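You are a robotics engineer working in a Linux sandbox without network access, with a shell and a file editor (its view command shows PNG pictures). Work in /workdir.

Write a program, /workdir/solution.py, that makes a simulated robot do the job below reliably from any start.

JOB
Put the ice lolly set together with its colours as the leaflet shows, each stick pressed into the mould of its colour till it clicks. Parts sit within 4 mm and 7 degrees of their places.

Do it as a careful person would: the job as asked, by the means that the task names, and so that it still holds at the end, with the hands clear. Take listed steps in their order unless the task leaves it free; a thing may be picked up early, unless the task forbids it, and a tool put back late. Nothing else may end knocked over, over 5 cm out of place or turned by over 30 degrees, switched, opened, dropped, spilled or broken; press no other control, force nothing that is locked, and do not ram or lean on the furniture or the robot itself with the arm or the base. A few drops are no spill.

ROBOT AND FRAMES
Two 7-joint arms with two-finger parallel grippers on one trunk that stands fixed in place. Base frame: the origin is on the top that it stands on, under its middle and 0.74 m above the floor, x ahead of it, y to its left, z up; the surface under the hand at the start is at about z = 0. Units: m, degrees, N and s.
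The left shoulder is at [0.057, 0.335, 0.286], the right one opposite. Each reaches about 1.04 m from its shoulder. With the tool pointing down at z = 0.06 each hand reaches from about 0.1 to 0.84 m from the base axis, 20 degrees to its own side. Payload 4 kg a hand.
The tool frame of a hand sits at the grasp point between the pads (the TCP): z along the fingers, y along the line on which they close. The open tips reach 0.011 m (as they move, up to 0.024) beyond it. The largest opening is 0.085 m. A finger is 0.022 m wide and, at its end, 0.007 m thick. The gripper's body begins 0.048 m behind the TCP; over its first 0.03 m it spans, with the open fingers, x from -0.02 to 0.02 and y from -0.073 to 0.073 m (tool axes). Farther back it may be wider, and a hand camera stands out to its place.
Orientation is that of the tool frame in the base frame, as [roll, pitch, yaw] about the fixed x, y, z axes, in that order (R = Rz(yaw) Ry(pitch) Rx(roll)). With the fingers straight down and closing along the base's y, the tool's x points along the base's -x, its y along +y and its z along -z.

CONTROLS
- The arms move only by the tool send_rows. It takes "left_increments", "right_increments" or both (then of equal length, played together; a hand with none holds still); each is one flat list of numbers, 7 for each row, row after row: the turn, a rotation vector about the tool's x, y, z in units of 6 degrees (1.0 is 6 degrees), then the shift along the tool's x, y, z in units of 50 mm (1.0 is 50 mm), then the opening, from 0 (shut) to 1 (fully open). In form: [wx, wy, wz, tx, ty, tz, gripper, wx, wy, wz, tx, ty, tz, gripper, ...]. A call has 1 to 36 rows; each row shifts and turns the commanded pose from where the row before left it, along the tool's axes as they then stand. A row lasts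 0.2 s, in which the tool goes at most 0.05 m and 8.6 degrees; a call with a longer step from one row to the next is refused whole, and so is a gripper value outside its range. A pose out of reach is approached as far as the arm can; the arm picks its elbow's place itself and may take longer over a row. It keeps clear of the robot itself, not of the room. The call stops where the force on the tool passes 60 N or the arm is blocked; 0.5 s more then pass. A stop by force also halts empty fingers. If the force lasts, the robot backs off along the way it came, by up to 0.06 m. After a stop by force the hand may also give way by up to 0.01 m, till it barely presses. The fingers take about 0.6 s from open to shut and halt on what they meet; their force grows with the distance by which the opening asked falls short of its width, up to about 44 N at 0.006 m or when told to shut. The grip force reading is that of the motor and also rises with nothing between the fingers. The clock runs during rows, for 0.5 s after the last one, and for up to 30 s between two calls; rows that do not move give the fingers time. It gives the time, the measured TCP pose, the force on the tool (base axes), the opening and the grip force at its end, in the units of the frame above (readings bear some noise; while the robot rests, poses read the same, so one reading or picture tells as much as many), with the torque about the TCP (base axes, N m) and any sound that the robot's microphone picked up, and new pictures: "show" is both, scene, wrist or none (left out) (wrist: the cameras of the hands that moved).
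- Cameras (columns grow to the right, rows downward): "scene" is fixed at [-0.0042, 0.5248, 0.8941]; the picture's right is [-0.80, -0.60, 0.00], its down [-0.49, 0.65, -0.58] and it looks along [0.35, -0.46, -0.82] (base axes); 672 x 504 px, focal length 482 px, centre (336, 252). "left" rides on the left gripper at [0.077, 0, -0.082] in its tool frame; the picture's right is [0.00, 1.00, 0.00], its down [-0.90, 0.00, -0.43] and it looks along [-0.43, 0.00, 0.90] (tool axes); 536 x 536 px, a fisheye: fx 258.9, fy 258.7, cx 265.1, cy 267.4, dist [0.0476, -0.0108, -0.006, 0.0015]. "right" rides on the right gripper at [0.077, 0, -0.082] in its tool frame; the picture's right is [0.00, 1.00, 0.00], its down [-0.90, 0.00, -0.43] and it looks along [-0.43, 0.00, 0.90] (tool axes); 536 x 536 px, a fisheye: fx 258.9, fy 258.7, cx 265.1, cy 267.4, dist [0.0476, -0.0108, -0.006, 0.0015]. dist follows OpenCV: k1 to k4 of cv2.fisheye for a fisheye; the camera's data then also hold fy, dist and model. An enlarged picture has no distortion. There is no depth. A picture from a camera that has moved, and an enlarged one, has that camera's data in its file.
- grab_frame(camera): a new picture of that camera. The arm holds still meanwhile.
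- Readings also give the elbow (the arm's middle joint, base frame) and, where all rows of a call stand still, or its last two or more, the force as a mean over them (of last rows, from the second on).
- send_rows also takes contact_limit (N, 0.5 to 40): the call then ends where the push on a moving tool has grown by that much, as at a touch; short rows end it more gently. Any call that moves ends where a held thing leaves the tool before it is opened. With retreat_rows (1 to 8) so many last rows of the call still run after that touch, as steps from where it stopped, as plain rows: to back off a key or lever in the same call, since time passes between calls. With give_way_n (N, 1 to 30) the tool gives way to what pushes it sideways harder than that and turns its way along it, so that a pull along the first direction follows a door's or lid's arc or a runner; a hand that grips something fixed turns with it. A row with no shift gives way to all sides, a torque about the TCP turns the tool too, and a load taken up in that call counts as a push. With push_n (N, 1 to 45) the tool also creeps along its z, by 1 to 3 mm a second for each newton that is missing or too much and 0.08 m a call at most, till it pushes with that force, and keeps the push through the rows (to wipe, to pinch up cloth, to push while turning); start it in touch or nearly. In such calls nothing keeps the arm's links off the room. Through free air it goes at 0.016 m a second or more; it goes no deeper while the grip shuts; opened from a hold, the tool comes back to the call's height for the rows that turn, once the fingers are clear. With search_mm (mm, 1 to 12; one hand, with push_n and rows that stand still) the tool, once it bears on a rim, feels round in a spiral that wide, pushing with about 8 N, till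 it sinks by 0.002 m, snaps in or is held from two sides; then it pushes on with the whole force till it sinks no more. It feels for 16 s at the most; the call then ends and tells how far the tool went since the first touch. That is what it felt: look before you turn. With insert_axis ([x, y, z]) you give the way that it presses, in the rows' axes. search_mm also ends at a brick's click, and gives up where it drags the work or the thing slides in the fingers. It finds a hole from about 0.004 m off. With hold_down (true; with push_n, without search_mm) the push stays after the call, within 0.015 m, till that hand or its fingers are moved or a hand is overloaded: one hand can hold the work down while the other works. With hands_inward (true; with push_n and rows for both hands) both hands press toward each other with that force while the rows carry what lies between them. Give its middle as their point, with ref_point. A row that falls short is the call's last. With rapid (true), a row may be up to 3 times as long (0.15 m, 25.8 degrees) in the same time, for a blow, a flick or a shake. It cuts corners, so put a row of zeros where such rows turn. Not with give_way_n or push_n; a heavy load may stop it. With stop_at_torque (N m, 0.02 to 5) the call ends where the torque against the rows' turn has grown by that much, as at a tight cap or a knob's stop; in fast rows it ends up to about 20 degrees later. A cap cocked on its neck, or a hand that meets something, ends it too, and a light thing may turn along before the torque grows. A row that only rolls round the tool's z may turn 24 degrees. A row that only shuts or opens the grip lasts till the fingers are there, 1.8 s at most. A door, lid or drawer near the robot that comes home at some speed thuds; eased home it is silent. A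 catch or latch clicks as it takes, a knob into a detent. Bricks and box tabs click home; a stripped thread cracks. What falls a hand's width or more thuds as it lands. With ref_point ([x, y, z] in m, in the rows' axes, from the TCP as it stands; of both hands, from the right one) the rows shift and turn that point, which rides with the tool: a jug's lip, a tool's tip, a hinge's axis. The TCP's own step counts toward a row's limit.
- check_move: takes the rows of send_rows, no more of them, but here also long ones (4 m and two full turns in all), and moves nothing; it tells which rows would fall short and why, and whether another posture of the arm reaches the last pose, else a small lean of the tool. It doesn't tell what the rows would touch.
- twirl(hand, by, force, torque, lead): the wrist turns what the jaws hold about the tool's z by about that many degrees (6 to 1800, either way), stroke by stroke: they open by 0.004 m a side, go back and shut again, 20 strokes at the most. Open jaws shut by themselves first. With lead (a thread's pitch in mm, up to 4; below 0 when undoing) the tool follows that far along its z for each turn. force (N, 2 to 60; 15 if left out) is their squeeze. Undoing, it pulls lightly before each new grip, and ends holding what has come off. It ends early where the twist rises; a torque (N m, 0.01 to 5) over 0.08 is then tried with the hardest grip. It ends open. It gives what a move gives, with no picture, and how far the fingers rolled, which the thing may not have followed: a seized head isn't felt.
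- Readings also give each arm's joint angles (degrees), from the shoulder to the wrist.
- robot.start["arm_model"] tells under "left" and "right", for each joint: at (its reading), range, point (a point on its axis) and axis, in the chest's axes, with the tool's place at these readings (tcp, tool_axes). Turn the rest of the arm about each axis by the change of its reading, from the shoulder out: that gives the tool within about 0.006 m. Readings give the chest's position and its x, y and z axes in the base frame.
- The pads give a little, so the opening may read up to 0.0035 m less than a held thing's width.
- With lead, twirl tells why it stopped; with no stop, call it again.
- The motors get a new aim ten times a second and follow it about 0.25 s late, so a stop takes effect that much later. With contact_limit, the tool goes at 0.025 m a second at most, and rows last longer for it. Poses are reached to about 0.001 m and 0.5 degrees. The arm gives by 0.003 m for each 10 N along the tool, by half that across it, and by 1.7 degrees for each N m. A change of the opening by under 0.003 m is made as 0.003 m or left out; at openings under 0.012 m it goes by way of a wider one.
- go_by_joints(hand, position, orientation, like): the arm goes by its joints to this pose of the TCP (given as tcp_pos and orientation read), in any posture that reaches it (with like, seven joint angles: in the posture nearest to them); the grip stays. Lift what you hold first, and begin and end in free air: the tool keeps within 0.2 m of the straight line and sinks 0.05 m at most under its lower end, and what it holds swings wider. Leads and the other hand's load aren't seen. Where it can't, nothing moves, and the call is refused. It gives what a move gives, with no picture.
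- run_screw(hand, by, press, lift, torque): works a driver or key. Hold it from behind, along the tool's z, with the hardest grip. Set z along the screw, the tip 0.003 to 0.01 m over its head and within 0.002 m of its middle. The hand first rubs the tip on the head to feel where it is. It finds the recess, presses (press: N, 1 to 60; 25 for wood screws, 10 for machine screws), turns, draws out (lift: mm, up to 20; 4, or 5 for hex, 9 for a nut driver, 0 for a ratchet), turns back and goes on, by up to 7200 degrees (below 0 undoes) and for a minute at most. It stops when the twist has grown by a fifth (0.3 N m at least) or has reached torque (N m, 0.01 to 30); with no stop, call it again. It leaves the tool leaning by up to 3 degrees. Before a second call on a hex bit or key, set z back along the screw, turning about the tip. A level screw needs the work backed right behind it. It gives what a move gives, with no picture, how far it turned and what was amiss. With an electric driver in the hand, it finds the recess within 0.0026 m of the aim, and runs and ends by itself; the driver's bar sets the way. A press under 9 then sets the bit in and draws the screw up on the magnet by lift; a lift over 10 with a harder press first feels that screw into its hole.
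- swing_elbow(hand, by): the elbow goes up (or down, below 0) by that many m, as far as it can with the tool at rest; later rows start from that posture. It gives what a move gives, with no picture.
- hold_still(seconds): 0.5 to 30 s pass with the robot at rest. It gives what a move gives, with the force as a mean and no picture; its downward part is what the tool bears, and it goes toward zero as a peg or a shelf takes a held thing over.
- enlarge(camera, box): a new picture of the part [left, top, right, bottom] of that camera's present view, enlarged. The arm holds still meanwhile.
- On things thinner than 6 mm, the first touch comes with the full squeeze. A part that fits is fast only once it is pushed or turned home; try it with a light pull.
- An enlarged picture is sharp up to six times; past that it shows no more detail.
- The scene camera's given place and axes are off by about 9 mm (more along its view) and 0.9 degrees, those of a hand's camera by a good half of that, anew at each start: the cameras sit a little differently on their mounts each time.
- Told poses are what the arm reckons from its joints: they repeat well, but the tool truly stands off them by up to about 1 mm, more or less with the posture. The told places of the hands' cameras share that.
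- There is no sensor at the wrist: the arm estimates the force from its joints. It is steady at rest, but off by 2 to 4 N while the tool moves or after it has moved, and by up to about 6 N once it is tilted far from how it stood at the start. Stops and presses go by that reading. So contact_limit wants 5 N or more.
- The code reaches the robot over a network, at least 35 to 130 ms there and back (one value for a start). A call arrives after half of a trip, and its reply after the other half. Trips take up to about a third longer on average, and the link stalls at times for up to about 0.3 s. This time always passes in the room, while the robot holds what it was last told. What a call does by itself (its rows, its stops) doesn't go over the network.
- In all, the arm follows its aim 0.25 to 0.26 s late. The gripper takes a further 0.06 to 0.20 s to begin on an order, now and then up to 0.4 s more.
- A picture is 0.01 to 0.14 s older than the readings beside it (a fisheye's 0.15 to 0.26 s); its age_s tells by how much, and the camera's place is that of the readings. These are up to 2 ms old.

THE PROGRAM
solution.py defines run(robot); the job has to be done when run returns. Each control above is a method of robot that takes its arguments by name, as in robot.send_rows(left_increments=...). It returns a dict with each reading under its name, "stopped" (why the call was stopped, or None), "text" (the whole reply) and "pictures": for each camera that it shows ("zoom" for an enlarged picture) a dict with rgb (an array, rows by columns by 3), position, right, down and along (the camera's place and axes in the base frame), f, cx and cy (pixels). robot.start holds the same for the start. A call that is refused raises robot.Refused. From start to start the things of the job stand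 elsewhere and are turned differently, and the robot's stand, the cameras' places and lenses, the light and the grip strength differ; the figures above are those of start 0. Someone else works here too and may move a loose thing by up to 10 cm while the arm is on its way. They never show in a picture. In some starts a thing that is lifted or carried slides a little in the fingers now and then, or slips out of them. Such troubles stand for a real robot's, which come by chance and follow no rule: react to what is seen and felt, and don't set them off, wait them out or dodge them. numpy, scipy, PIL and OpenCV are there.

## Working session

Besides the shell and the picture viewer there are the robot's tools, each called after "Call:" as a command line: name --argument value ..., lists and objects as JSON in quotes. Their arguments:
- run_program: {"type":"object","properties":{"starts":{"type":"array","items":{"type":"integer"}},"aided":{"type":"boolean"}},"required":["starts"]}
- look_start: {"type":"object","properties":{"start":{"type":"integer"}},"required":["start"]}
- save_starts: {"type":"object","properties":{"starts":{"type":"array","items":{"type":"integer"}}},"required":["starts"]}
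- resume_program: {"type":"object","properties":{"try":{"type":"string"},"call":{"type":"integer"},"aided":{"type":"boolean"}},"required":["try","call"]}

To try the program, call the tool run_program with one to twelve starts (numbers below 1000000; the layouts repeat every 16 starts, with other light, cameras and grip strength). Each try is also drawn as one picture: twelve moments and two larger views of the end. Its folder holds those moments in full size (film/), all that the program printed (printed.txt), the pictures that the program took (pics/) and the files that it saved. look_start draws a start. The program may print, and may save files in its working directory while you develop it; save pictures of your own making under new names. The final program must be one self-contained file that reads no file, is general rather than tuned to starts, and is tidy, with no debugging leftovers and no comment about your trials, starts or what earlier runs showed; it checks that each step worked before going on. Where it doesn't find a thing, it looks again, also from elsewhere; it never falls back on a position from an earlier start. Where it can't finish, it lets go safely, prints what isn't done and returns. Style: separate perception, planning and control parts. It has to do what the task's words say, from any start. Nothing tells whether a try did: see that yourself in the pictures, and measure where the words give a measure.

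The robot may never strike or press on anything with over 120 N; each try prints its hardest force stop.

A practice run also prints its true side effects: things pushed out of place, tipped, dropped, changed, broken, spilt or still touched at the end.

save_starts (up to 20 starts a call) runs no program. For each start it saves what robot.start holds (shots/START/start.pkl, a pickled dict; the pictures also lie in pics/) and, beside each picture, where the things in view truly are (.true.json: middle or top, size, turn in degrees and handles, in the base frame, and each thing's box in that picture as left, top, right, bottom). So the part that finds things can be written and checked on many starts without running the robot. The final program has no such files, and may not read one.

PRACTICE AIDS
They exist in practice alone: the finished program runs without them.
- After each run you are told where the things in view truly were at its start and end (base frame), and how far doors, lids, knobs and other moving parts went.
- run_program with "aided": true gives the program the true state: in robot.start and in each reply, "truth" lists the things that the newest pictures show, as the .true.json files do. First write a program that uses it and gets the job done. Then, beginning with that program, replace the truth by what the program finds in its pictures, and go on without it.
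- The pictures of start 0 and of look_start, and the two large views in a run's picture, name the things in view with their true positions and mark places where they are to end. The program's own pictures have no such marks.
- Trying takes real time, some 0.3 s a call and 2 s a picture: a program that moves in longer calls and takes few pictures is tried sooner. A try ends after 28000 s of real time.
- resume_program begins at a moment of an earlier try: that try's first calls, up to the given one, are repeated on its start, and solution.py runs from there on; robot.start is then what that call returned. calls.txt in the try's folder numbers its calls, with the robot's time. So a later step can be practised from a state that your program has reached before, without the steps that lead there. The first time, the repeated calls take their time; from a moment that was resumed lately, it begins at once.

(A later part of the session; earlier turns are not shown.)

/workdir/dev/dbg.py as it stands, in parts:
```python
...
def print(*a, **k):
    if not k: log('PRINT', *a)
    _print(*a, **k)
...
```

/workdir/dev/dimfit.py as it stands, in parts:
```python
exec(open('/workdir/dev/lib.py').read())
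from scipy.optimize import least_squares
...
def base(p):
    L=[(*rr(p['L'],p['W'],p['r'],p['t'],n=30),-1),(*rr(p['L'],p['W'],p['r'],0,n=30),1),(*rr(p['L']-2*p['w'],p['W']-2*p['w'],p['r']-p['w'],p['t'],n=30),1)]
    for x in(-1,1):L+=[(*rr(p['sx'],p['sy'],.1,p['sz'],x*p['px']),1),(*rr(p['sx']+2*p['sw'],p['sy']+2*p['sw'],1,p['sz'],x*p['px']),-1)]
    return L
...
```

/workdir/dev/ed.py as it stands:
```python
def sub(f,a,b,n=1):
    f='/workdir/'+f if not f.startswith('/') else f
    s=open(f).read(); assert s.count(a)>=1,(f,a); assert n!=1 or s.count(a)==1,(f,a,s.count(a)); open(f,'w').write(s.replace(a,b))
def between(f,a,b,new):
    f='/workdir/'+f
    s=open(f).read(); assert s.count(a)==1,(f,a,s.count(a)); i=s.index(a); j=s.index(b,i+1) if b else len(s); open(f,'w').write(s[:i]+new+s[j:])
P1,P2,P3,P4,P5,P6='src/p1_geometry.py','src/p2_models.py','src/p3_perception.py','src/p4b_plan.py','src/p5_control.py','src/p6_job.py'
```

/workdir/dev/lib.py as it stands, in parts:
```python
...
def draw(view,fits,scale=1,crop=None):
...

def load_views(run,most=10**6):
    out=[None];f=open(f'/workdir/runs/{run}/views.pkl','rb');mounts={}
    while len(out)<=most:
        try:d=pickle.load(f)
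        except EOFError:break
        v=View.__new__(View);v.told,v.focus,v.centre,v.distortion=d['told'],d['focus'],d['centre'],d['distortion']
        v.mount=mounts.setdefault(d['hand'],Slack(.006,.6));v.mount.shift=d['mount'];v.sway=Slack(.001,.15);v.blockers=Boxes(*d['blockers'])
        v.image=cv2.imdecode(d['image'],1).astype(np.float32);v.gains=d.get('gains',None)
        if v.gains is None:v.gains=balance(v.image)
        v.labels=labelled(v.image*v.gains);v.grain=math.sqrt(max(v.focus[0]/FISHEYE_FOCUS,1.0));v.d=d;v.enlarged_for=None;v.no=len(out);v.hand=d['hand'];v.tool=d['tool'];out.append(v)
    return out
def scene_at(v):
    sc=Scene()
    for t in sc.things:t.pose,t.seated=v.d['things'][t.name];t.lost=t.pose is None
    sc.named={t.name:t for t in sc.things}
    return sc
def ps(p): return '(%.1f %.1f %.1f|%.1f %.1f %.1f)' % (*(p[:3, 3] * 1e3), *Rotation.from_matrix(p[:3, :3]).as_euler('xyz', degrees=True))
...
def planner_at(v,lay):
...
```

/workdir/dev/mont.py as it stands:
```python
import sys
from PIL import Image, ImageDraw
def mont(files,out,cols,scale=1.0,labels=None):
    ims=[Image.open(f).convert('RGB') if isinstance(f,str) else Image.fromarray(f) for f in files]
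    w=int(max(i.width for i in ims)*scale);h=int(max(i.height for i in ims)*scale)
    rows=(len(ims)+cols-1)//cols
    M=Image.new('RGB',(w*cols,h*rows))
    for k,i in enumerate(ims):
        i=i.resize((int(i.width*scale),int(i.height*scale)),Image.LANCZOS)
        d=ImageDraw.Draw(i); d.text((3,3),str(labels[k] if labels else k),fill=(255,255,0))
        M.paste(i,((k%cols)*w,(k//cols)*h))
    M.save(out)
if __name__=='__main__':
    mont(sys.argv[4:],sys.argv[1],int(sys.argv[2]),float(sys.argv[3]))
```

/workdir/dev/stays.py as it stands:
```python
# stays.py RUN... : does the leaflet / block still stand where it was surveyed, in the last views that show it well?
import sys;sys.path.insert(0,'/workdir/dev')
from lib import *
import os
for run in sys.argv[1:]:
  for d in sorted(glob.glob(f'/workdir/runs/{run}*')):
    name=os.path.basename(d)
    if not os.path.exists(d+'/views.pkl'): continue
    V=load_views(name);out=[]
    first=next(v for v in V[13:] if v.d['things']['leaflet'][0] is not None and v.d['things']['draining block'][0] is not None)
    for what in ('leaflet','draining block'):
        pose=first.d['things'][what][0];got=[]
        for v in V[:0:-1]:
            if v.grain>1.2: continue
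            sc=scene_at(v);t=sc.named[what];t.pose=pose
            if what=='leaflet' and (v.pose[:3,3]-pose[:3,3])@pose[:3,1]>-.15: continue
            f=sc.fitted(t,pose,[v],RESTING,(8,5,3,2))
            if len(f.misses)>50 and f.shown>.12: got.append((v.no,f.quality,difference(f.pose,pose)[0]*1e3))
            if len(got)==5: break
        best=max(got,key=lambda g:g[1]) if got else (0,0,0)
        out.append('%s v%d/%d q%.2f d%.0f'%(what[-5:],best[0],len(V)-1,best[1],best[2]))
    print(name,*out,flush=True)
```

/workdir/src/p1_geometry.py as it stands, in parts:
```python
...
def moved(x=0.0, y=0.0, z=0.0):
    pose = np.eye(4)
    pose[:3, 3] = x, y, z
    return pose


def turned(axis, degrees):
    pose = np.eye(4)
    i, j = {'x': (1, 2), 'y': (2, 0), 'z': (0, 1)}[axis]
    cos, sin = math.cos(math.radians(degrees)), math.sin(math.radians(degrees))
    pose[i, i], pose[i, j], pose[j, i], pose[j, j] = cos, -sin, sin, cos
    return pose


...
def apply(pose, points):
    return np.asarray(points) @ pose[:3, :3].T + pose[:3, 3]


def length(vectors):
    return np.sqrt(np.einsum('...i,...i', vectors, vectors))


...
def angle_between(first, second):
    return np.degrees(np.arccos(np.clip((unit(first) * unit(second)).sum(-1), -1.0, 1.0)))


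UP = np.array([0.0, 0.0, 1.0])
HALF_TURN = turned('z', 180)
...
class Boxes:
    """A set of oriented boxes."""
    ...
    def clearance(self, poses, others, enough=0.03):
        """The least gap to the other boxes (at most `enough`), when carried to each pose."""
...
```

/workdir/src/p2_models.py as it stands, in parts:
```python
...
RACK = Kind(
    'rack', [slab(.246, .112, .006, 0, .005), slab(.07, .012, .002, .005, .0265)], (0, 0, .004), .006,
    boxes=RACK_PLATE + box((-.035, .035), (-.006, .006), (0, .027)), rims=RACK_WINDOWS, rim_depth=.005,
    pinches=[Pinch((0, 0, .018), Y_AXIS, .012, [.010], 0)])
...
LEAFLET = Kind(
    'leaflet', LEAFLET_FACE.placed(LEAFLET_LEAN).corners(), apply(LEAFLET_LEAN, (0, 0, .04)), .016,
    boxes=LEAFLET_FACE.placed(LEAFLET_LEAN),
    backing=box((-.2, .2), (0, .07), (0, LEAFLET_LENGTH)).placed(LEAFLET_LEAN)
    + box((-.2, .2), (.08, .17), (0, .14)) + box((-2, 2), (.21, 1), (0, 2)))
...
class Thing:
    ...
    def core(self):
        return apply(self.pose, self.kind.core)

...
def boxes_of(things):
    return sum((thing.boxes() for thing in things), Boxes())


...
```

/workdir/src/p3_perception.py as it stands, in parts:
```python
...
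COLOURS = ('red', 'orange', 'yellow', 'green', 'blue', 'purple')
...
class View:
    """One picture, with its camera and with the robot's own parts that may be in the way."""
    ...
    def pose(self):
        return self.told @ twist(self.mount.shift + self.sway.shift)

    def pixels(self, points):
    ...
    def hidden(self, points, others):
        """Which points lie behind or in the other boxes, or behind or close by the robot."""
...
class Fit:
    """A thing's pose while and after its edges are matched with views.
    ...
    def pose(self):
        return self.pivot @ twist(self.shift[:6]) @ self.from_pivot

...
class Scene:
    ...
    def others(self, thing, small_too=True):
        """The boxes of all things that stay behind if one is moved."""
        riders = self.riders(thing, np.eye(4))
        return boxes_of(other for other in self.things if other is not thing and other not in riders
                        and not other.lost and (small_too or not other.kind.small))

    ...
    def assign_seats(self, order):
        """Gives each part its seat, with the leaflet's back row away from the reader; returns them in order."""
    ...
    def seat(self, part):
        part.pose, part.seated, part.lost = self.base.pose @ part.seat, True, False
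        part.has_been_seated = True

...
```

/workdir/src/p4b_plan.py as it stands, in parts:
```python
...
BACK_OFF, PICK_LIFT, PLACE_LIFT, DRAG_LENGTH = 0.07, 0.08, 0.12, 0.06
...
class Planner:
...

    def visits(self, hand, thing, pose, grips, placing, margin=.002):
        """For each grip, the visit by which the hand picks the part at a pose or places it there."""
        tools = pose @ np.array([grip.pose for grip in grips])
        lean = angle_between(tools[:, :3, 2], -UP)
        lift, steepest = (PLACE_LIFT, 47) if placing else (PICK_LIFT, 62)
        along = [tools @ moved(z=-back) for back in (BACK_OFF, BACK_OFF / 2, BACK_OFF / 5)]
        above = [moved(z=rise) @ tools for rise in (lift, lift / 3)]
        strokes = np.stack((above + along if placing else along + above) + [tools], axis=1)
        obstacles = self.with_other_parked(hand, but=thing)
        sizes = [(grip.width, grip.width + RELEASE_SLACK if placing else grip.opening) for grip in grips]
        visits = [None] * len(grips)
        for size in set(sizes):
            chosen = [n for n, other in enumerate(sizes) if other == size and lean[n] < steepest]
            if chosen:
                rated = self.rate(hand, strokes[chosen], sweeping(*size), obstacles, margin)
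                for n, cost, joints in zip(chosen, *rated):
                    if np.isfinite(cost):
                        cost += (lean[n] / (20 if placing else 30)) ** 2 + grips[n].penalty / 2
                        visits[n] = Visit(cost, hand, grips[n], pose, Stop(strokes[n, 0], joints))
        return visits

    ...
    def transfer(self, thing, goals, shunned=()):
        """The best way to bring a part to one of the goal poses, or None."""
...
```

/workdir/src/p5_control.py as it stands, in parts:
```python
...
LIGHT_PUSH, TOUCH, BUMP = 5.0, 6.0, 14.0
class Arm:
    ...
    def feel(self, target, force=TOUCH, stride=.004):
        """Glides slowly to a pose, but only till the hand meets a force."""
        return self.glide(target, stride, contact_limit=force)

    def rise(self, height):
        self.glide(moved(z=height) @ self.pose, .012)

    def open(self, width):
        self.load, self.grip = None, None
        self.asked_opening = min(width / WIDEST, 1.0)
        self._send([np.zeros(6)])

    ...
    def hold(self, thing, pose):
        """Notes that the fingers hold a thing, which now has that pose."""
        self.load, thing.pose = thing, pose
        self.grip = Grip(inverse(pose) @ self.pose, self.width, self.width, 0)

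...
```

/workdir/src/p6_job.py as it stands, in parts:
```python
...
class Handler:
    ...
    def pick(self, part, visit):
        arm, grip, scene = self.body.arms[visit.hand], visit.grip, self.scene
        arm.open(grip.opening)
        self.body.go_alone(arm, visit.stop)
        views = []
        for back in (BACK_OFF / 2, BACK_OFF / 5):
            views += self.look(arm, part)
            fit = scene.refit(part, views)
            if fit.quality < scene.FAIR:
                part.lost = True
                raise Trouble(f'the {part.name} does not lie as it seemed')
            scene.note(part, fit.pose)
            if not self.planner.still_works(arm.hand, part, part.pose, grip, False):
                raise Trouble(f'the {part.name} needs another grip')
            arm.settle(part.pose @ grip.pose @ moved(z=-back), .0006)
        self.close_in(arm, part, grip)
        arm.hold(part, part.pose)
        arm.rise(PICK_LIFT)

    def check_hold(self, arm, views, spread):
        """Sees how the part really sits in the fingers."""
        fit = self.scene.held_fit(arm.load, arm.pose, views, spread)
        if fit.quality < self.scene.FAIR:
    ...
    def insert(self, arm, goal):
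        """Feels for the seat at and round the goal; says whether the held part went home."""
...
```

```bash
cd /workdir && cat src/p2_models.py
```

```text
# ======================================================================================
# Models of the parts and of the robot
# ======================================================================================

# Where a part can be pinched: the middle of the pads, the line on which they close, the width
# there, how far the finger tips may pass that middle, how much less it is liked, and by which
# angles the pads may stand askew.
Pinch = namedtuple('Pinch', 'point axis width depths penalty skews', defaults=[(0,)])
X_AXIS, Y_AXIS, Z_AXIS = np.eye(3)


def ring(size_x, size_y, radius, z, x=0.0, y=0.0):
    """The outline of a level rounded rectangle, anticlockwise."""
    angles = np.radians(np.add.outer([0, 90, 180, 270], [0, 30, 60, 90]))
    sides = np.array([[1, 1], [-1, 1], [-1, -1], [1, -1]])
    centres = sides * [size_x / 2 - radius, size_y / 2 - radius] + [x, y]
    flat = centres[:, None] + radius * np.stack([np.cos(angles), np.sin(angles)], axis=-1)
    return np.column_stack([flat.reshape(-1, 2), np.full(16, z)])


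def slab(size_x, size_y, radius, bottom, top, x=0.0, y=0.0):
    return np.vstack([ring(size_x, size_y, radius, z, x, y) for z in (bottom, top)])


def bevelled(size_x, size_y, radius, bottom, top, x=0.0, bevel=.0005):
    """A slab with its upper and lower edges taken off."""
    return np.vstack([slab(size_x, size_y, radius, bottom + bevel, top - bevel, x),
                      slab(size_x - 2 * bevel, size_y - 2 * bevel, radius - bevel, bottom, top, x)])


def bounding(hulls):
    return sum((box(*np.column_stack([hull.min(0), hull.max(0)])) for hull in hulls), Boxes())


def grating(size_x, size_y, top, hole_x, hole_y, radius, pitch_x, pitch_y):
    """The boxes of a plate with two rows of three holes, and the rims of those holes."""
    xs, ys = (-pitch_x, 0, pitch_x), (-pitch_y, pitch_y)

    def bars(size, hole, middles):
        return np.reshape([-size / 2, *np.add.outer(middles, (-hole / 2, hole / 2)).ravel(), size / 2], (-1, 2))

    boxes = ([box(bar, (-size_y / 2, size_y / 2), (0, top)) for bar in bars(size_x, hole_x, xs)]
             + [box((-size_x / 2, size_x / 2), bar, (0, top)) for bar in bars(size_y, hole_y, ys)])
    return sum(boxes, Boxes()), [ring(hole_x, hole_y, radius, top, x, y) for x in xs for y in ys]


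class Kind:
    """The shape of a part: convex hulls, the rims of its openings, and how it can lie."""

    def __init__(self, name, hulls, core, cell, *, boxes=None, rims=(), rim_depth=0.0, creases=(),
                 lips=(), rests=(np.eye(4),), pinches=(), backing=Boxes()):
        self.name, self.hulls, self.rims, self.pinches = name, hulls, rims, pinches
        self.core, self.cell, self.rim_depth, self.creases = np.array(core), cell, rim_depth, creases
        self.lips, self.small = lips, cell < .005
        self.solid = boxes or bounding(hulls)
        self.boxes = self.solid + backing
        self.points = np.vstack(hulls)
        self.radius = length(self.points - self.core).max()
        self.flip = moved(z=self.points[:, 2].min() + self.points[:, 2].max()) @ turned('x', 180)
        leans = [turned(axis, angle) for axis in 'xy' for angle in (40, 140) if self.small]
        self.attitudes = [moved(z=-apply(turn, self.points)[:, 2].min()) @ turn for turn in (*rests, *leans)]
        self.rests = self.attitudes[:len(rests)]

    def at_rest(self, pose):
        """The way of lying on the table that a pose is close to, or None."""
        for rest in (rest @ twin for rest in self.rests for twin in (np.eye(4), HALF_TURN)):
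            lying = turned('z', heading(pose @ inverse(rest))) @ rest
            offset = apply(pose, self.core) - apply(lying, self.core)
            if angle_between(pose[2, :3], rest[2, :3]) < 7 and abs(offset[2]) < .0045:
                return moved(*offset[:2]) @ lying
        return None


END_X, PEG_Y, FLOOR_Z, END_HEIGHT, RACK_Z = 0.112, 0.03, 0.005, 0.045, 0.0507
MOULD_X, MOULD_Y, MOULD_HEIGHT = 0.066, 0.033, 0.08

BASE_HALF = (box((-.131, .131), (.061, .064), (0, .01)) + box((.128, .131), (-.064, .064), (0, .01))
             + box((END_X - .0116, END_X + .0116), (-.0486, .0486), (0, .015)))
BASE = Kind(
    'base', [slab(.262, .128, .007, 0, .010)]
    + [bevelled(.0232, .0972, .001, FLOOR_Z, .015, x) for x in (-END_X, END_X)], (0, 0, .005), .008,
    boxes=box((-.131, .131), (-.064, .064), (0, FLOOR_Z)) + BASE_HALF + BASE_HALF.placed(HALF_TURN),
    rims=[ring(.0172, .0912, .0003, .015, x) for x in (-END_X, END_X)])

END = Kind(
    'end', [bevelled(.016, .09, .001, 0, END_HEIGHT)]
    + [np.vstack([slab(.008, .008, .004, END_HEIGHT, .053, 0, y),
                  ring(.0055, .0055, .00275, .056, 0, y)]) for y in (-PEG_Y, PEG_Y)],
    (0, 0, .03), .004, rests=[np.eye(4), turned('y', 90), turned('x', 90)],
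    creases=[ring(.0155, .0895, .001, END_HEIGHT - .0003)],
    pinches=[Pinch((0, 0, .033), X_AXIS, .016, [.011], 0)]
    + [Pinch((0, y, .033), X_AXIS, .016, [.011], 1.5) for y in (-.03, .03)]
    + [Pinch((0, y, .0225), Z_AXIS, END_HEIGHT, [.005], 1) for y in (-.011, .011)])

RACK_PLATE, RACK_WINDOWS = grating(.246, .112, .005, .045, .025, .006, MOULD_X, MOULD_Y)
RACK = Kind(
    'rack', [slab(.246, .112, .006, 0, .005), slab(.07, .012, .002, .005, .0265)], (0, 0, .004), .006,
    boxes=RACK_PLATE + box((-.035, .035), (-.006, .006), (0, .027)), rims=RACK_WINDOWS, rim_depth=.005,
    pinches=[Pinch((0, 0, .018), Y_AXIS, .012, [.010], 0)])

MOULD = Kind(
    'mould', [np.vstack([ring(.028, .008, .001, 0), ring(.0352, .0152, .0045, .0015),
                         ring(.0385, .0185, .006, .005), ring(.046, .026, .007, MOULD_HEIGHT)])],
    (0, 0, .06), .004, rims=[ring(.042, .022, .005, MOULD_HEIGHT)], lips=[ring(.044, .024, .006, MOULD_HEIGHT)],
    creases=[ring(.0457, .0257, .007, MOULD_HEIGHT - .0002)],
    boxes=box((-.023, .023), (-.013, .013), (.04, .08)) + box((-.021, .021), (-.011, .011), (0, .04)),
    rests=[np.eye(4), turned('x', 87), turned('y', 87), turned('x', 180)],
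    pinches=[Pinch((0, 0, .069), Y_AXIS, .0255, [.008], 0),
             Pinch((0, 0, .069), X_AXIS, .0455, [.008], .5),
             Pinch((0, 0, .018), Y_AXIS, .021, [.008], 1),
             Pinch((0, 0, .018), X_AXIS, .041, [.007], 1)])

STICK = Kind(
    'stick', [np.vstack([slab(.026, .012, .0037, .004, .0335), ring(.022, .008, .002, .036)]),
              slab(.05, .03, .007, 0, .004), slab(.039, .019, .006, -.005, .001),
              slab(.011, .004, .001, -.056, 0)], (0, 0, .012), .004,
    rests=[turned('x', 106), turned('x', 77), turned('y', 110), turned('y', 71), np.eye(4),
           turned('x', 180)],
    pinches=[Pinch((0, 0, .020), Y_AXIS, .012, [.012], 0),
             Pinch((0, 0, .022), X_AXIS, .026, [.010], 2),
             Pinch((0, 0, -.036), X_AXIS, .011, [.009, .005], 0, (0, -14, 14, -24, 24)),
             Pinch((0, 0, -.048), X_AXIS, .011, [.009, .005], 1, (0, -14, 14, -24, 24)),
             Pinch((0, 0, -.036), Y_AXIS, .004, [.009, .005], 1),
             Pinch((0, 0, -.003), X_AXIS, .05, [.008], 3)]
    + [Pinch((x, 0, -.0005), Z_AXIS, .009, [.007, .003], 4, (0, -14, 14)) for x in (-.027, .027)])

BLOCK_BODY, BLOCK_HOLES = grating(.212, .108, .062, .04, .02, .003, .072, .029)
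BLOCK = Kind('draining block', [slab(.212, .108, .004, 0, .062)], (0, 0, .05), .008,
             boxes=BLOCK_BODY, rims=BLOCK_HOLES)

# The leaflet's frame: at the middle of its lower edge, x to the reader's right, y away from them.
# It is a tent card with its back to the wall.
LEAFLET_WIDTH, LEAFLET_LENGTH, LEAFLET_LEAN = 0.42, 0.30, turned('x', -29.5)
LEAFLET_FACE = box((-LEAFLET_WIDTH / 2, LEAFLET_WIDTH / 2), (0, .002), (0, LEAFLET_LENGTH))
LEAFLET = Kind(
    'leaflet', LEAFLET_FACE.placed(LEAFLET_LEAN).corners(), apply(LEAFLET_LEAN, (0, 0, .04)), .016,
    boxes=LEAFLET_FACE.placed(LEAFLET_LEAN),
    backing=box((-.2, .2), (0, .07), (0, LEAFLET_LENGTH)).placed(LEAFLET_LEAN)
    + box((-.2, .2), (.08, .17), (0, .14)) + box((-2, 2), (.21, 1), (0, 2)))
# The middles of the six colour patches in its picture from above: back row first, from the left.
KEY_PATCHES = apply(LEAFLET_LEAN, [(x, 0, up) for up in (.0635, .028) for x in (.066, .1015, .137)])

# The arms' columns and the mast between them.
STAND = (box((.01, .11), (.28, .38), (0, .33)) + box((.01, .11), (-.38, -.28), (0, .33))
         + sum((box((-x, x), (-y, y), (0, .07)) for x, y in ((.05, .026), (.04, .04), (.026, .05))), Boxes())
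         + box((-.12, .072), (-.028, .028), (.06, .097))
         + box((-.022, .022), (-.022, .022), (0, 1.2)).placed(moved(0, 0, .09) @ turned('y', -13)))
CAMERA_PLACE = np.array([0.077, 0.0, -0.082])
WIDEST = 0.085


def finger_reach(width):
    """How far the finger tips stand beyond the TCP at an opening."""
    return math.sqrt(.05715 ** 2 - (width / 2 - .0049) ** 2) - .0329


def gripper(width):
    """The hand with its cameras, in the tool frame."""
    tip, half = finger_reach(width), width / 2
    finger = (box((-.011, .011), (half, half + .007), (tip - .038, tip))
              + box((-.011, .011), (half + .005, half + .013), (tip - .038, tip - .006))
              + box((-.016, .016), (half, half + .033), (tip - .058, tip - .038))
              + box((-.019, .019), (.01, .062 + .14 * width), (-.1, tip - .056)))
    return (finger + finger.placed(HALF_TURN) + box((-.02, .02), (-.042, .042), (-.1, -.048))
            + box((-.043, .043), (-.043, .043), (-.17, -.1))
            + box((.04, .1), (-.016, .016), (-.118, -.08))
            + box((-.056, -.03), (-.02, .02), (-.12, -.083))
            + box((0, .082), (-.046, .046), (-.168, -.14)))


class Thing:
    """A thing in the room. Its pose is None until it is found; its seat is relative to the base."""

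    def __init__(self, kind, colour, name=None):
        self.kind, self.colour, self.name = kind, colour, name or f'{colour} {kind.name}'
        self.pose, self.lost = None, True
        self.seat, self.seated, self.has_been_seated = np.eye(4), False, False

    @property
    def core(self):
        return apply(self.pose, self.kind.core)

    def boxes(self):
        return Boxes() if self.pose is None else self.kind.boxes.placed(self.pose)


def boxes_of(things):
    return sum((thing.boxes() for thing in things), Boxes())


class Trouble(Exception):
    """A step that did not work out."""


class Barred(Trouble):
    """An arm has no clear way to a stop."""


class Misfit(Trouble):
    """A part did not go into its seat as it was held."""


class Dropped(Trouble):
    """A part fell, and may have upset others."""


class Missing(Trouble):
    """A search for a thing was in vain."""
```

```bash
cd /workdir && python - <<'E'
exec(open('/workdir/dev/ed.py').read())
sub(P2,'''    def boxes(self):
        return Boxes() if''','''    @property
    def top(self):
        return 0.0 if self.pose is None else apply(self.pose, self.kind.points)[:, 2].max()

    def boxes(self):
        return Boxes() if''')
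sub(P4,'''    def visits(self, hand, thing, pose, grips, placing, margin=.002):''','''    def way_out(self, part):
        """How a part has to be drawn aside, lest it catch under a large thing when it is lifted."""
        overhead = boxes_of(thing for thing in self.things if not thing.kind.small and thing.top > part.top + .005)
        rises = np.arange(.01, .2, .02)

        def gap(shifts):
            return part.kind.solid.clearance(np.array([moved(*shift) for shift in shifts]) @ part.pose, overhead, .01).min()

        def merit(way):
            return gap(way + np.outer(rises, UP)) + gap(np.outer((.25, .5, .75), way)) - .05 * length(way)

        if gap(np.outer(rises, UP)) > .002:
            return np.zeros(3)
        return max((turned('z', yaw)[:3, :3] @ (reach, 0, .008)
                    for reach in (.02, .04, .06, .09) for yaw in range(0, 360, 30)), key=merit)

    def visits(self, hand, thing, pose, grips, placing, margin=.002):''')
sub(P4,'''        lift, steepest = (PLACE_LIFT, 47) if placing else (PICK_LIFT, 62)
''','''        lift, steepest, aside = (PLACE_LIFT, 47, 0) if placing else (PICK_LIFT, 62, self.way_out(thing))
''')
sub(P4,'''        above = [moved(z=rise) @ tools for rise in (lift, lift / 3)]''','''        above = [moved(*aside + rise * UP) @ tools for rise in (lift, lift / 3)]''')
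sub(P6,'''        arm.hold(part, part.pose)
        arm.rise(PICK_LIFT)
''','''        arm.hold(part, part.pose)
        way_out = self.planner.way_out(part)
        if way_out.any():
            arm.feel(moved(*way_out) @ arm.pose, BUMP)
        arm.rise(PICK_LIFT)
''')
s=open('dev/lib.py').read()
s=s.replace("def load_views(run,most=10**6):","def load_views(run,most=10**6,keep=None):").replace("        v=View.__new__(View);v.told","        if keep and not keep(len(out),d): out.append(None);continue\n        v=View.__new__(View);v.told")
open('dev/lib.py','w').write(s)
s=open('dev/stays.py').read()
s=s.replace("V=load_views(name);out=[]","N=len(load_views(name,keep=lambda n,d:False));V=load_views(name,keep=lambda n,d:d['focus'][0]<300 and (13<=n<30 or n>N-90));out=[]")
s=s.replace("first=next(v for v in V[13:] if v.d['things']['leaflet'][0] is not None and v.d['things']['draining block'][0] is not None)","first=next((v for v in V[13:] if v and v.d['things']['leaflet'][0] is not None and v.d['things']['draining block'][0] is not None),None)\n    if not first: continue")
s=s.replace("if v.grain>1.2: continue","if not v: continue").replace("if len(got)==5: break","if got and got[-1][1]>.7 or len(got)==12: break")
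open('dev/stays.py','w').write(s)
E
(OMP_NUM_THREADS=1 timeout 560 python dev/stays.py 018_start9 019 020 > /tmp/a.txt 2>&1 & OMP_NUM_THREADS=1 timeout 560 python dev/stays.py 023 024 > /tmp/b.txt 2>&1; wait); cat /tmp/a.txt /tmp/b.txt
```

```text
018_start9 aflet v229/229 q0.76 d2 block v229/229 q0.91 d1
019_start12 aflet v252/262 q0.85 d3 block v262/262 q0.85 d1
019_start13 aflet v213/213 q0.76 d4 block v213/213 q0.91 d2
019_start15 aflet v311/322 q0.73 d6 block v315/322 q0.78 d4
019_start24 aflet v213/222 q0.79 d4 block v222/222 q0.79 d2
019_start4 aflet v201/202 q0.71 d1 block v202/202 q0.80 d2
019_start5 aflet v250/250 q0.79 d1 block v249/250 q0.78 d5
019_start6 aflet v230/230 q0.71 d0 block v230/230 q0.86 d0
020_start32 aflet v272/272 q0.80 d4 block v272/272 q0.88 d3
020_start33 aflet v374/374 q0.76 d1 block v374/374 q0.76 d2
020_start34 aflet v392/404 q0.80 d0 block v403/404 q0.45 d32
020_start35 aflet v304/304 q0.78 d4 block v304/304 q0.90 d2
020_start36 aflet v159/175 q0.70 d2 block v159/175 q0.73 d2
020_start39 aflet v366/367 q0.80 d3 block v366/367 q0.85 d1
020_start41 aflet v146/155 q0.79 d3 block v154/155 q0.86 d1
020_start43 aflet v342/384 q0.73 d3 block v383/384 q0.91 d1
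023_start34 aflet v279/279 q0.74 d0 block v279/279 q0.87 d2
023_start36 aflet v358/362 q0.76 d3 block v362/362 q0.81 d1
023_start37 aflet v292/292 q0.79 d4 block v291/292 q0.81 d2
023_start38 aflet v312/320 q0.73 d3 block v319/320 q0.75 d1
023_start40 aflet v25/355 q0.73 d2 block v355/355 q0.73 d2
023_start41 aflet v421/421 q0.78 d2 block v421/421 q0.91 d1
023_start42 aflet v437/437 q0.78 d4 block v436/437 q0.83 d7
023_start43 aflet v296/297 q0.79 d2 block v297/297 q0.72 d1
024_start34 aflet v423/424 q0.04 d17 block v424/424 q0.91 d0
024_start38 aflet v356/356 q0.72 d3 block v356/356 q0.84 d2
024_start39 aflet v322/322 q0.76 d5 block v322/322 q0.79 d3
024_start41 aflet v374/374 q0.76 d2 block v374/374 q0.89 d3
024_start44 aflet v328/338 q0.82 d5 block v338/338 q0.82 d3
024_start45 aflet v455/455 q0.75 d4 block v455/455 q0.91 d4
024_start46 aflet v312/332 q0.70 d2 block v318/332 q0.90 d2
024_start47 aflet v361/363 q0.77 d5 block v341/363 q0.80 d4
```

```bash
cd /workdir && cat > /tmp/wo.py <<'E'
import sys;sys.path.insert(0,'/workdir/dev')
from lib import *
import os
V=load_views('024_start34',124,keep=lambda n,d:n>=116)
v=V[120];S,P=planner_at(v,2);st=S.named['orange stick']
t=time.time();w=P.way_out(st);print('way',w*1e3,time.time()-t)
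S.assign_seats(COLOURS) 
for th in S.things: th.pose,th.seated=v.d['things'][th.name]
pl=P.transfer(st,[S.base.pose@st.seat@tw for tw in (np.eye(4),HALF_TURN)]);print(pl and (pl.cost,pl.picking.hand,ps(pl.picking.stop.pose)))
for d in sorted(glob.glob('/workdir/runs/01[89]_*')+glob.glob('/workdir/runs/024_*')):
    name=os.path.basename(d);V=load_views(name,20,keep=lambda n,d:n==20)
    if len(V)<21: continue
    sc=scene_at(V[20]);P.things=sc.things
    print(name,[(p.name,np.round(P.way_out(p)*1e3)) for p in sc.parts if p.pose is not None and not p.seated and P.way_out(p).any()])
E
python /tmp/wo.py
```

```text
way [ -0. -60.   8.] 0.017782926559448242
(np.float64(8.672232974505025), 'right', '(686.8 -339.6 100.1|-179.5 19.8 -104.0)')
018_start0 []
018_start1 []
018_start10 [('yellow stick', array([ 20., -35.,   8.])), ('green stick', array([ 0., 40.,  8.]))]
018_start11 []
018_start14 []
018_start2 []
018_start3 []
018_start7 []
018_start9 [('red stick', array([40.,  0.,  8.]))]
019_start12 [('purple stick', array([ -0., -40.,   8.]))]
019_start13 []
019_start15 []
019_start24 []
019_start4 []
019_start5 []
019_start6 []
024_start34 []
024_start38 []
024_start39 []
024_start41 [('red stick', array([40.,  0.,  8.]))]
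024_start44 [('red stick', array([40.,  0.,  8.])), ('purple stick', array([ -0., -40.,   8.]))]
024_start45 []
024_start46 []
024_start47 []
```

```bash
cd /workdir && cat > /tmp/wo2.py <<'E'
import sys;sys.path.insert(0,'/workdir/dev')
from lib import *
ims=[]
for name,parts in (('018_start10',('yellow stick','green stick')),('018_start9',('red stick',)),('024_start44',('red stick','purple stick'))):
    V=load_views(name,20,keep=lambda n,d:n==20 or n<13);sc=scene_at(V[20])
    for pn in parts:
        p=sc.named[pn]
        for o in sc.landmarks:
            g=[p.kind.solid.clearance((moved(z=r)@p.pose)[None],o.boxes(),.01)[0]*1e3 for r in (0,.01,.03,.05,.07,.11)]
            if min(g)<5: print(name,pn,ps(p.pose),o.name,np.array(g))
        v=min((v for v in V[1:13] if not v.hidden(p.core[None],sc.others(p))[0] and angle_between(p.core-v.pose[:3,3],v.pose[:3,2])<45),key=lambda v:length(v.pose[:3,3]-p.core))
        im=draw(v,[Fit(p,p.pose,[v],sc.others(p))],3);c=(v.pixels(p.core)*3).astype(int);im=np.pad(im,((150,150),(150,150),(0,0)));ims.append(im[c[1]:c[1]+300,c[0]:c[0]+300])
cv2.imwrite('/tmp/m.png',np.hstack(ims)[...,::-1])
E
python /tmp/wo2.py
```

```text
018_start10 yellow stick (516.7 -236.5 15.5|106.0 0.0 130.5) draining block [ 0.3  0.3  0.3  0.4  8.5 10. ]
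018_start10 green stick (427.8 38.0 15.2|106.0 0.0 7.4) draining block [-0.1 -0.1 -0.2 -0.2  8.2 10. ]
018_start9 red stick (509.5 -105.4 15.3|106.0 -0.0 -138.7) draining block [ 1.5  1.5  1.5  1.5  8.4 10. ]
024_start44 red stick (788.9 66.6 15.3|106.0 -0.0 -37.1) draining block [ 1.8  1.8  1.8  4.7  8.2 10. ]
024_start44 purple stick (558.5 39.8 15.3|106.0 0.0 -96.0) draining block [ 0.2  0.2  0.2  0.7  8.4 10. ]
```

View /tmp/m.png

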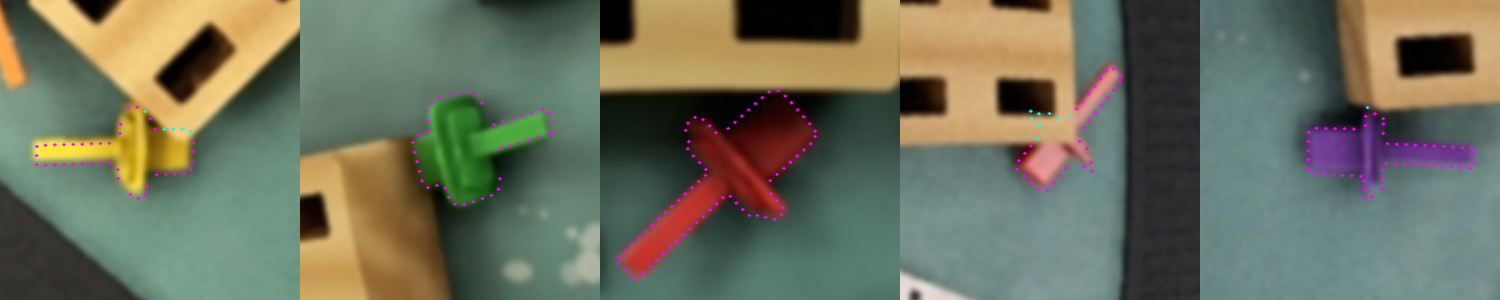

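```bash
cd /workdir && python - <<'E'
exec(open('/workdir/dev/ed.py').read())
sub(P4,'''        """How a part has to be drawn aside, lest it catch under a large thing when it is lifted."""
        overhead = boxes_of(thing for thing in self.things if not thing.kind.small and thing.top > part.top + .005)
''','''        """How a part has to be drawn aside, lest it catch under the leaflet or the rack when it is lifted."""
        overhead = boxes_of(thing for thing in self.things
                            if thing.kind in (LEAFLET, RACK) and thing.top > part.top + .005)
''')
E
python /tmp/wo.py | tr '\n' ' '; echo; sed -n '/^SMALL_SLIPS\|^RESTING/,/^def adjust/p' src/p3_perception.py | head -110
```

```text
way [ -0. -60.   8.] 0.015024423599243164 (np.float64(8.672232974505025), 'right', '(686.8 -339.6 100.1|-179.5 19.8 -104.0)') 018_start0 [] 018_start1 [] 018_start10 [] 018_start11 [] 018_start14 [] 018_start2 [] 018_start3 [] 018_start7 [] 018_start9 [] 019_start12 [] 019_start13 [] 019_start15 [] 019_start24 [] 019_start4 [] 019_start5 [] 019_start6 [] 024_start34 [] 024_start38 [] 024_start39 [] 024_start41 [] 024_start44 [] 024_start45 [] 024_start46 [] 024_start47 [] 
RESTING = np.array([.03, .03, .0003, *np.radians([.1, .1, 20])])
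LOOSE = np.array([.03, .03, .01, *np.radians([10, 10, 20])])
SEATED = np.array([.002, .002, .001, *np.radians([1, 1, 2])])
PINCHED = np.array([.003, .001, .003, *np.radians([2, 5, 1])])
ASKEW = np.array([.003, .001, .003, *np.radians([10, 5, 2])])
OFFERED = np.array([.003, .003, .003, *np.radians([3, 3, 3])])
# Other starts for a poor match: along and across the thing in units of its radius, and turned.
SHAKES = [(0, 0, 0), *itertools.product((0, -.12, .12, -.24, .24), (0, -.06, .06), (-10, 10))]
# How a held part may have moved: its swing between the pads, its rocking on them, and its slide.
SMALL_SLIPS = [*itertools.product((0, -7, 7), [0], (0, -.005, .005, .01)), (0, -3, 0), (0, 3, 0)]
LARGE_SLIPS = [*itertools.product((-15, 15, -25, 25, -45, 45, -70, 70), [0], (-.004, .006))]


class Fit:
    """A thing's pose while and after its edges are matched with views.

    The last number of its shift is by how many pixels blur makes the thing look swollen.
    """

    def __init__(self, thing, pose, views, others, spread=RESTING, pivot=None):
        self.thing, self.others, self.spread = thing, others, np.append(spread, .3)
        self.views = [view for view in views if view.enlarged_for is not thing] or views
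        self.pivot = moved(*apply(pose, thing.kind.core)) if pivot is None else pivot
        self.from_pivot = inverse(self.pivot) @ pose
        self.shift = np.zeros(7)
        self.misses, self.leverage = np.zeros(0), np.zeros((0, 7))

    @property
    def pose(self):
        return self.pivot @ twist(self.shift[:6]) @ self.from_pivot

    def match(self, view, reach):
        """The offsets to the view's edges, and how they change with the thing and the camera."""
        points, ways, creases = outline(view, self.thing.kind, self.pose, max(3.0, reach / 2) * view.grain)
        shown = view.framing(view.pixels(points), 6) & ~view.hidden(points, self.others)
        shown &= angle_between(points - view.pose[:3, 3], view.pose[:3, 2]) < 60
        points, ways, creases = points[shown], ways[shown], creases[shown]
        if not len(points):
            return np.zeros(0), np.zeros((0, 7)), np.zeros((0, 6))
        pixels = view.pixels(points)
        gradients = (view.pixels(points[:, None] + 1e-5 * np.eye(3)) - pixels[:, None]) / 1e-5
        normals = unit(np.einsum('ni,nij->nj', ways, gradients))[:, ::-1] * [1, -1]
        pull = np.einsum('nij,nj->ni', gradients, normals)
        offsets = edge_offsets(view, self.thing.colour, pixels, normals, creases, reach * view.grain)

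        def leverage(frame):
            return np.hstack([pull @ frame[:3, :3], np.cross(points - frame[:3, 3], pull) @ frame[:3, :3]])

        by_thing = np.column_stack([leverage(self.pivot @ moved(*self.shift[:3])), ~creases])
        return ((offsets - self.shift[6] * ~creases) / view.grain, by_thing / view.grain,
                -leverage(view.pose) / view.grain)

    @property
    def firmness(self):
        """The share of edges that match, among those that hold the pose in its weakest direction."""
        weights = np.abs(self.leverage[:, :6])
        return ((np.abs(self.misses) < 1.2) @ weights / (weights.sum(0) + 1e-9)).min()

    def body_labels(self):
        """For points throughout the thing and for each view, the label there; 'dark' if hidden."""
        kind = self.thing.kind
        inner = apply(self.pose, np.vstack([probes(kind, 0)[0] @ kind.rests[0][:3, :3] + kind.core, *kind.lips]))
        return np.concatenate([np.where(view.hidden(inner, self.others), DARK, view.labels_at(inner))
                               for view in self.views])

    @property
    def shown(self):
        return np.mean(self.body_labels != DARK)

    def quality(self):
        """From 0 to 1: the share of edges that match times the share of the body in its colour."""
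        labels, colour = self.body_labels[self.body_labels != DARK], self.thing.colour
        commonest = COLOURS[np.bincount(labels, minlength=len(LABELS))[-len(COLOURS):].argmax()]
        if len(labels) < 10 or colour in COLOURS and colour != commonest:
            return 0.0
        alike = likeness(colour)[labels]
        share = min(np.mean(alike > 0), 2 * np.mean(alike > 1.5 * FAINT))
        return np.sum(np.abs(self.misses) < 1.2) / (len(self.misses) + 20) * share

    def merit(self):
        """The quality, less a little where the thing was free to lean."""
        return self.quality - .06 * (self.spread[2] > SEATED[2])


def adjust(fits, reaches=(10, 6, 4, 3, 2), slacks=()):
```

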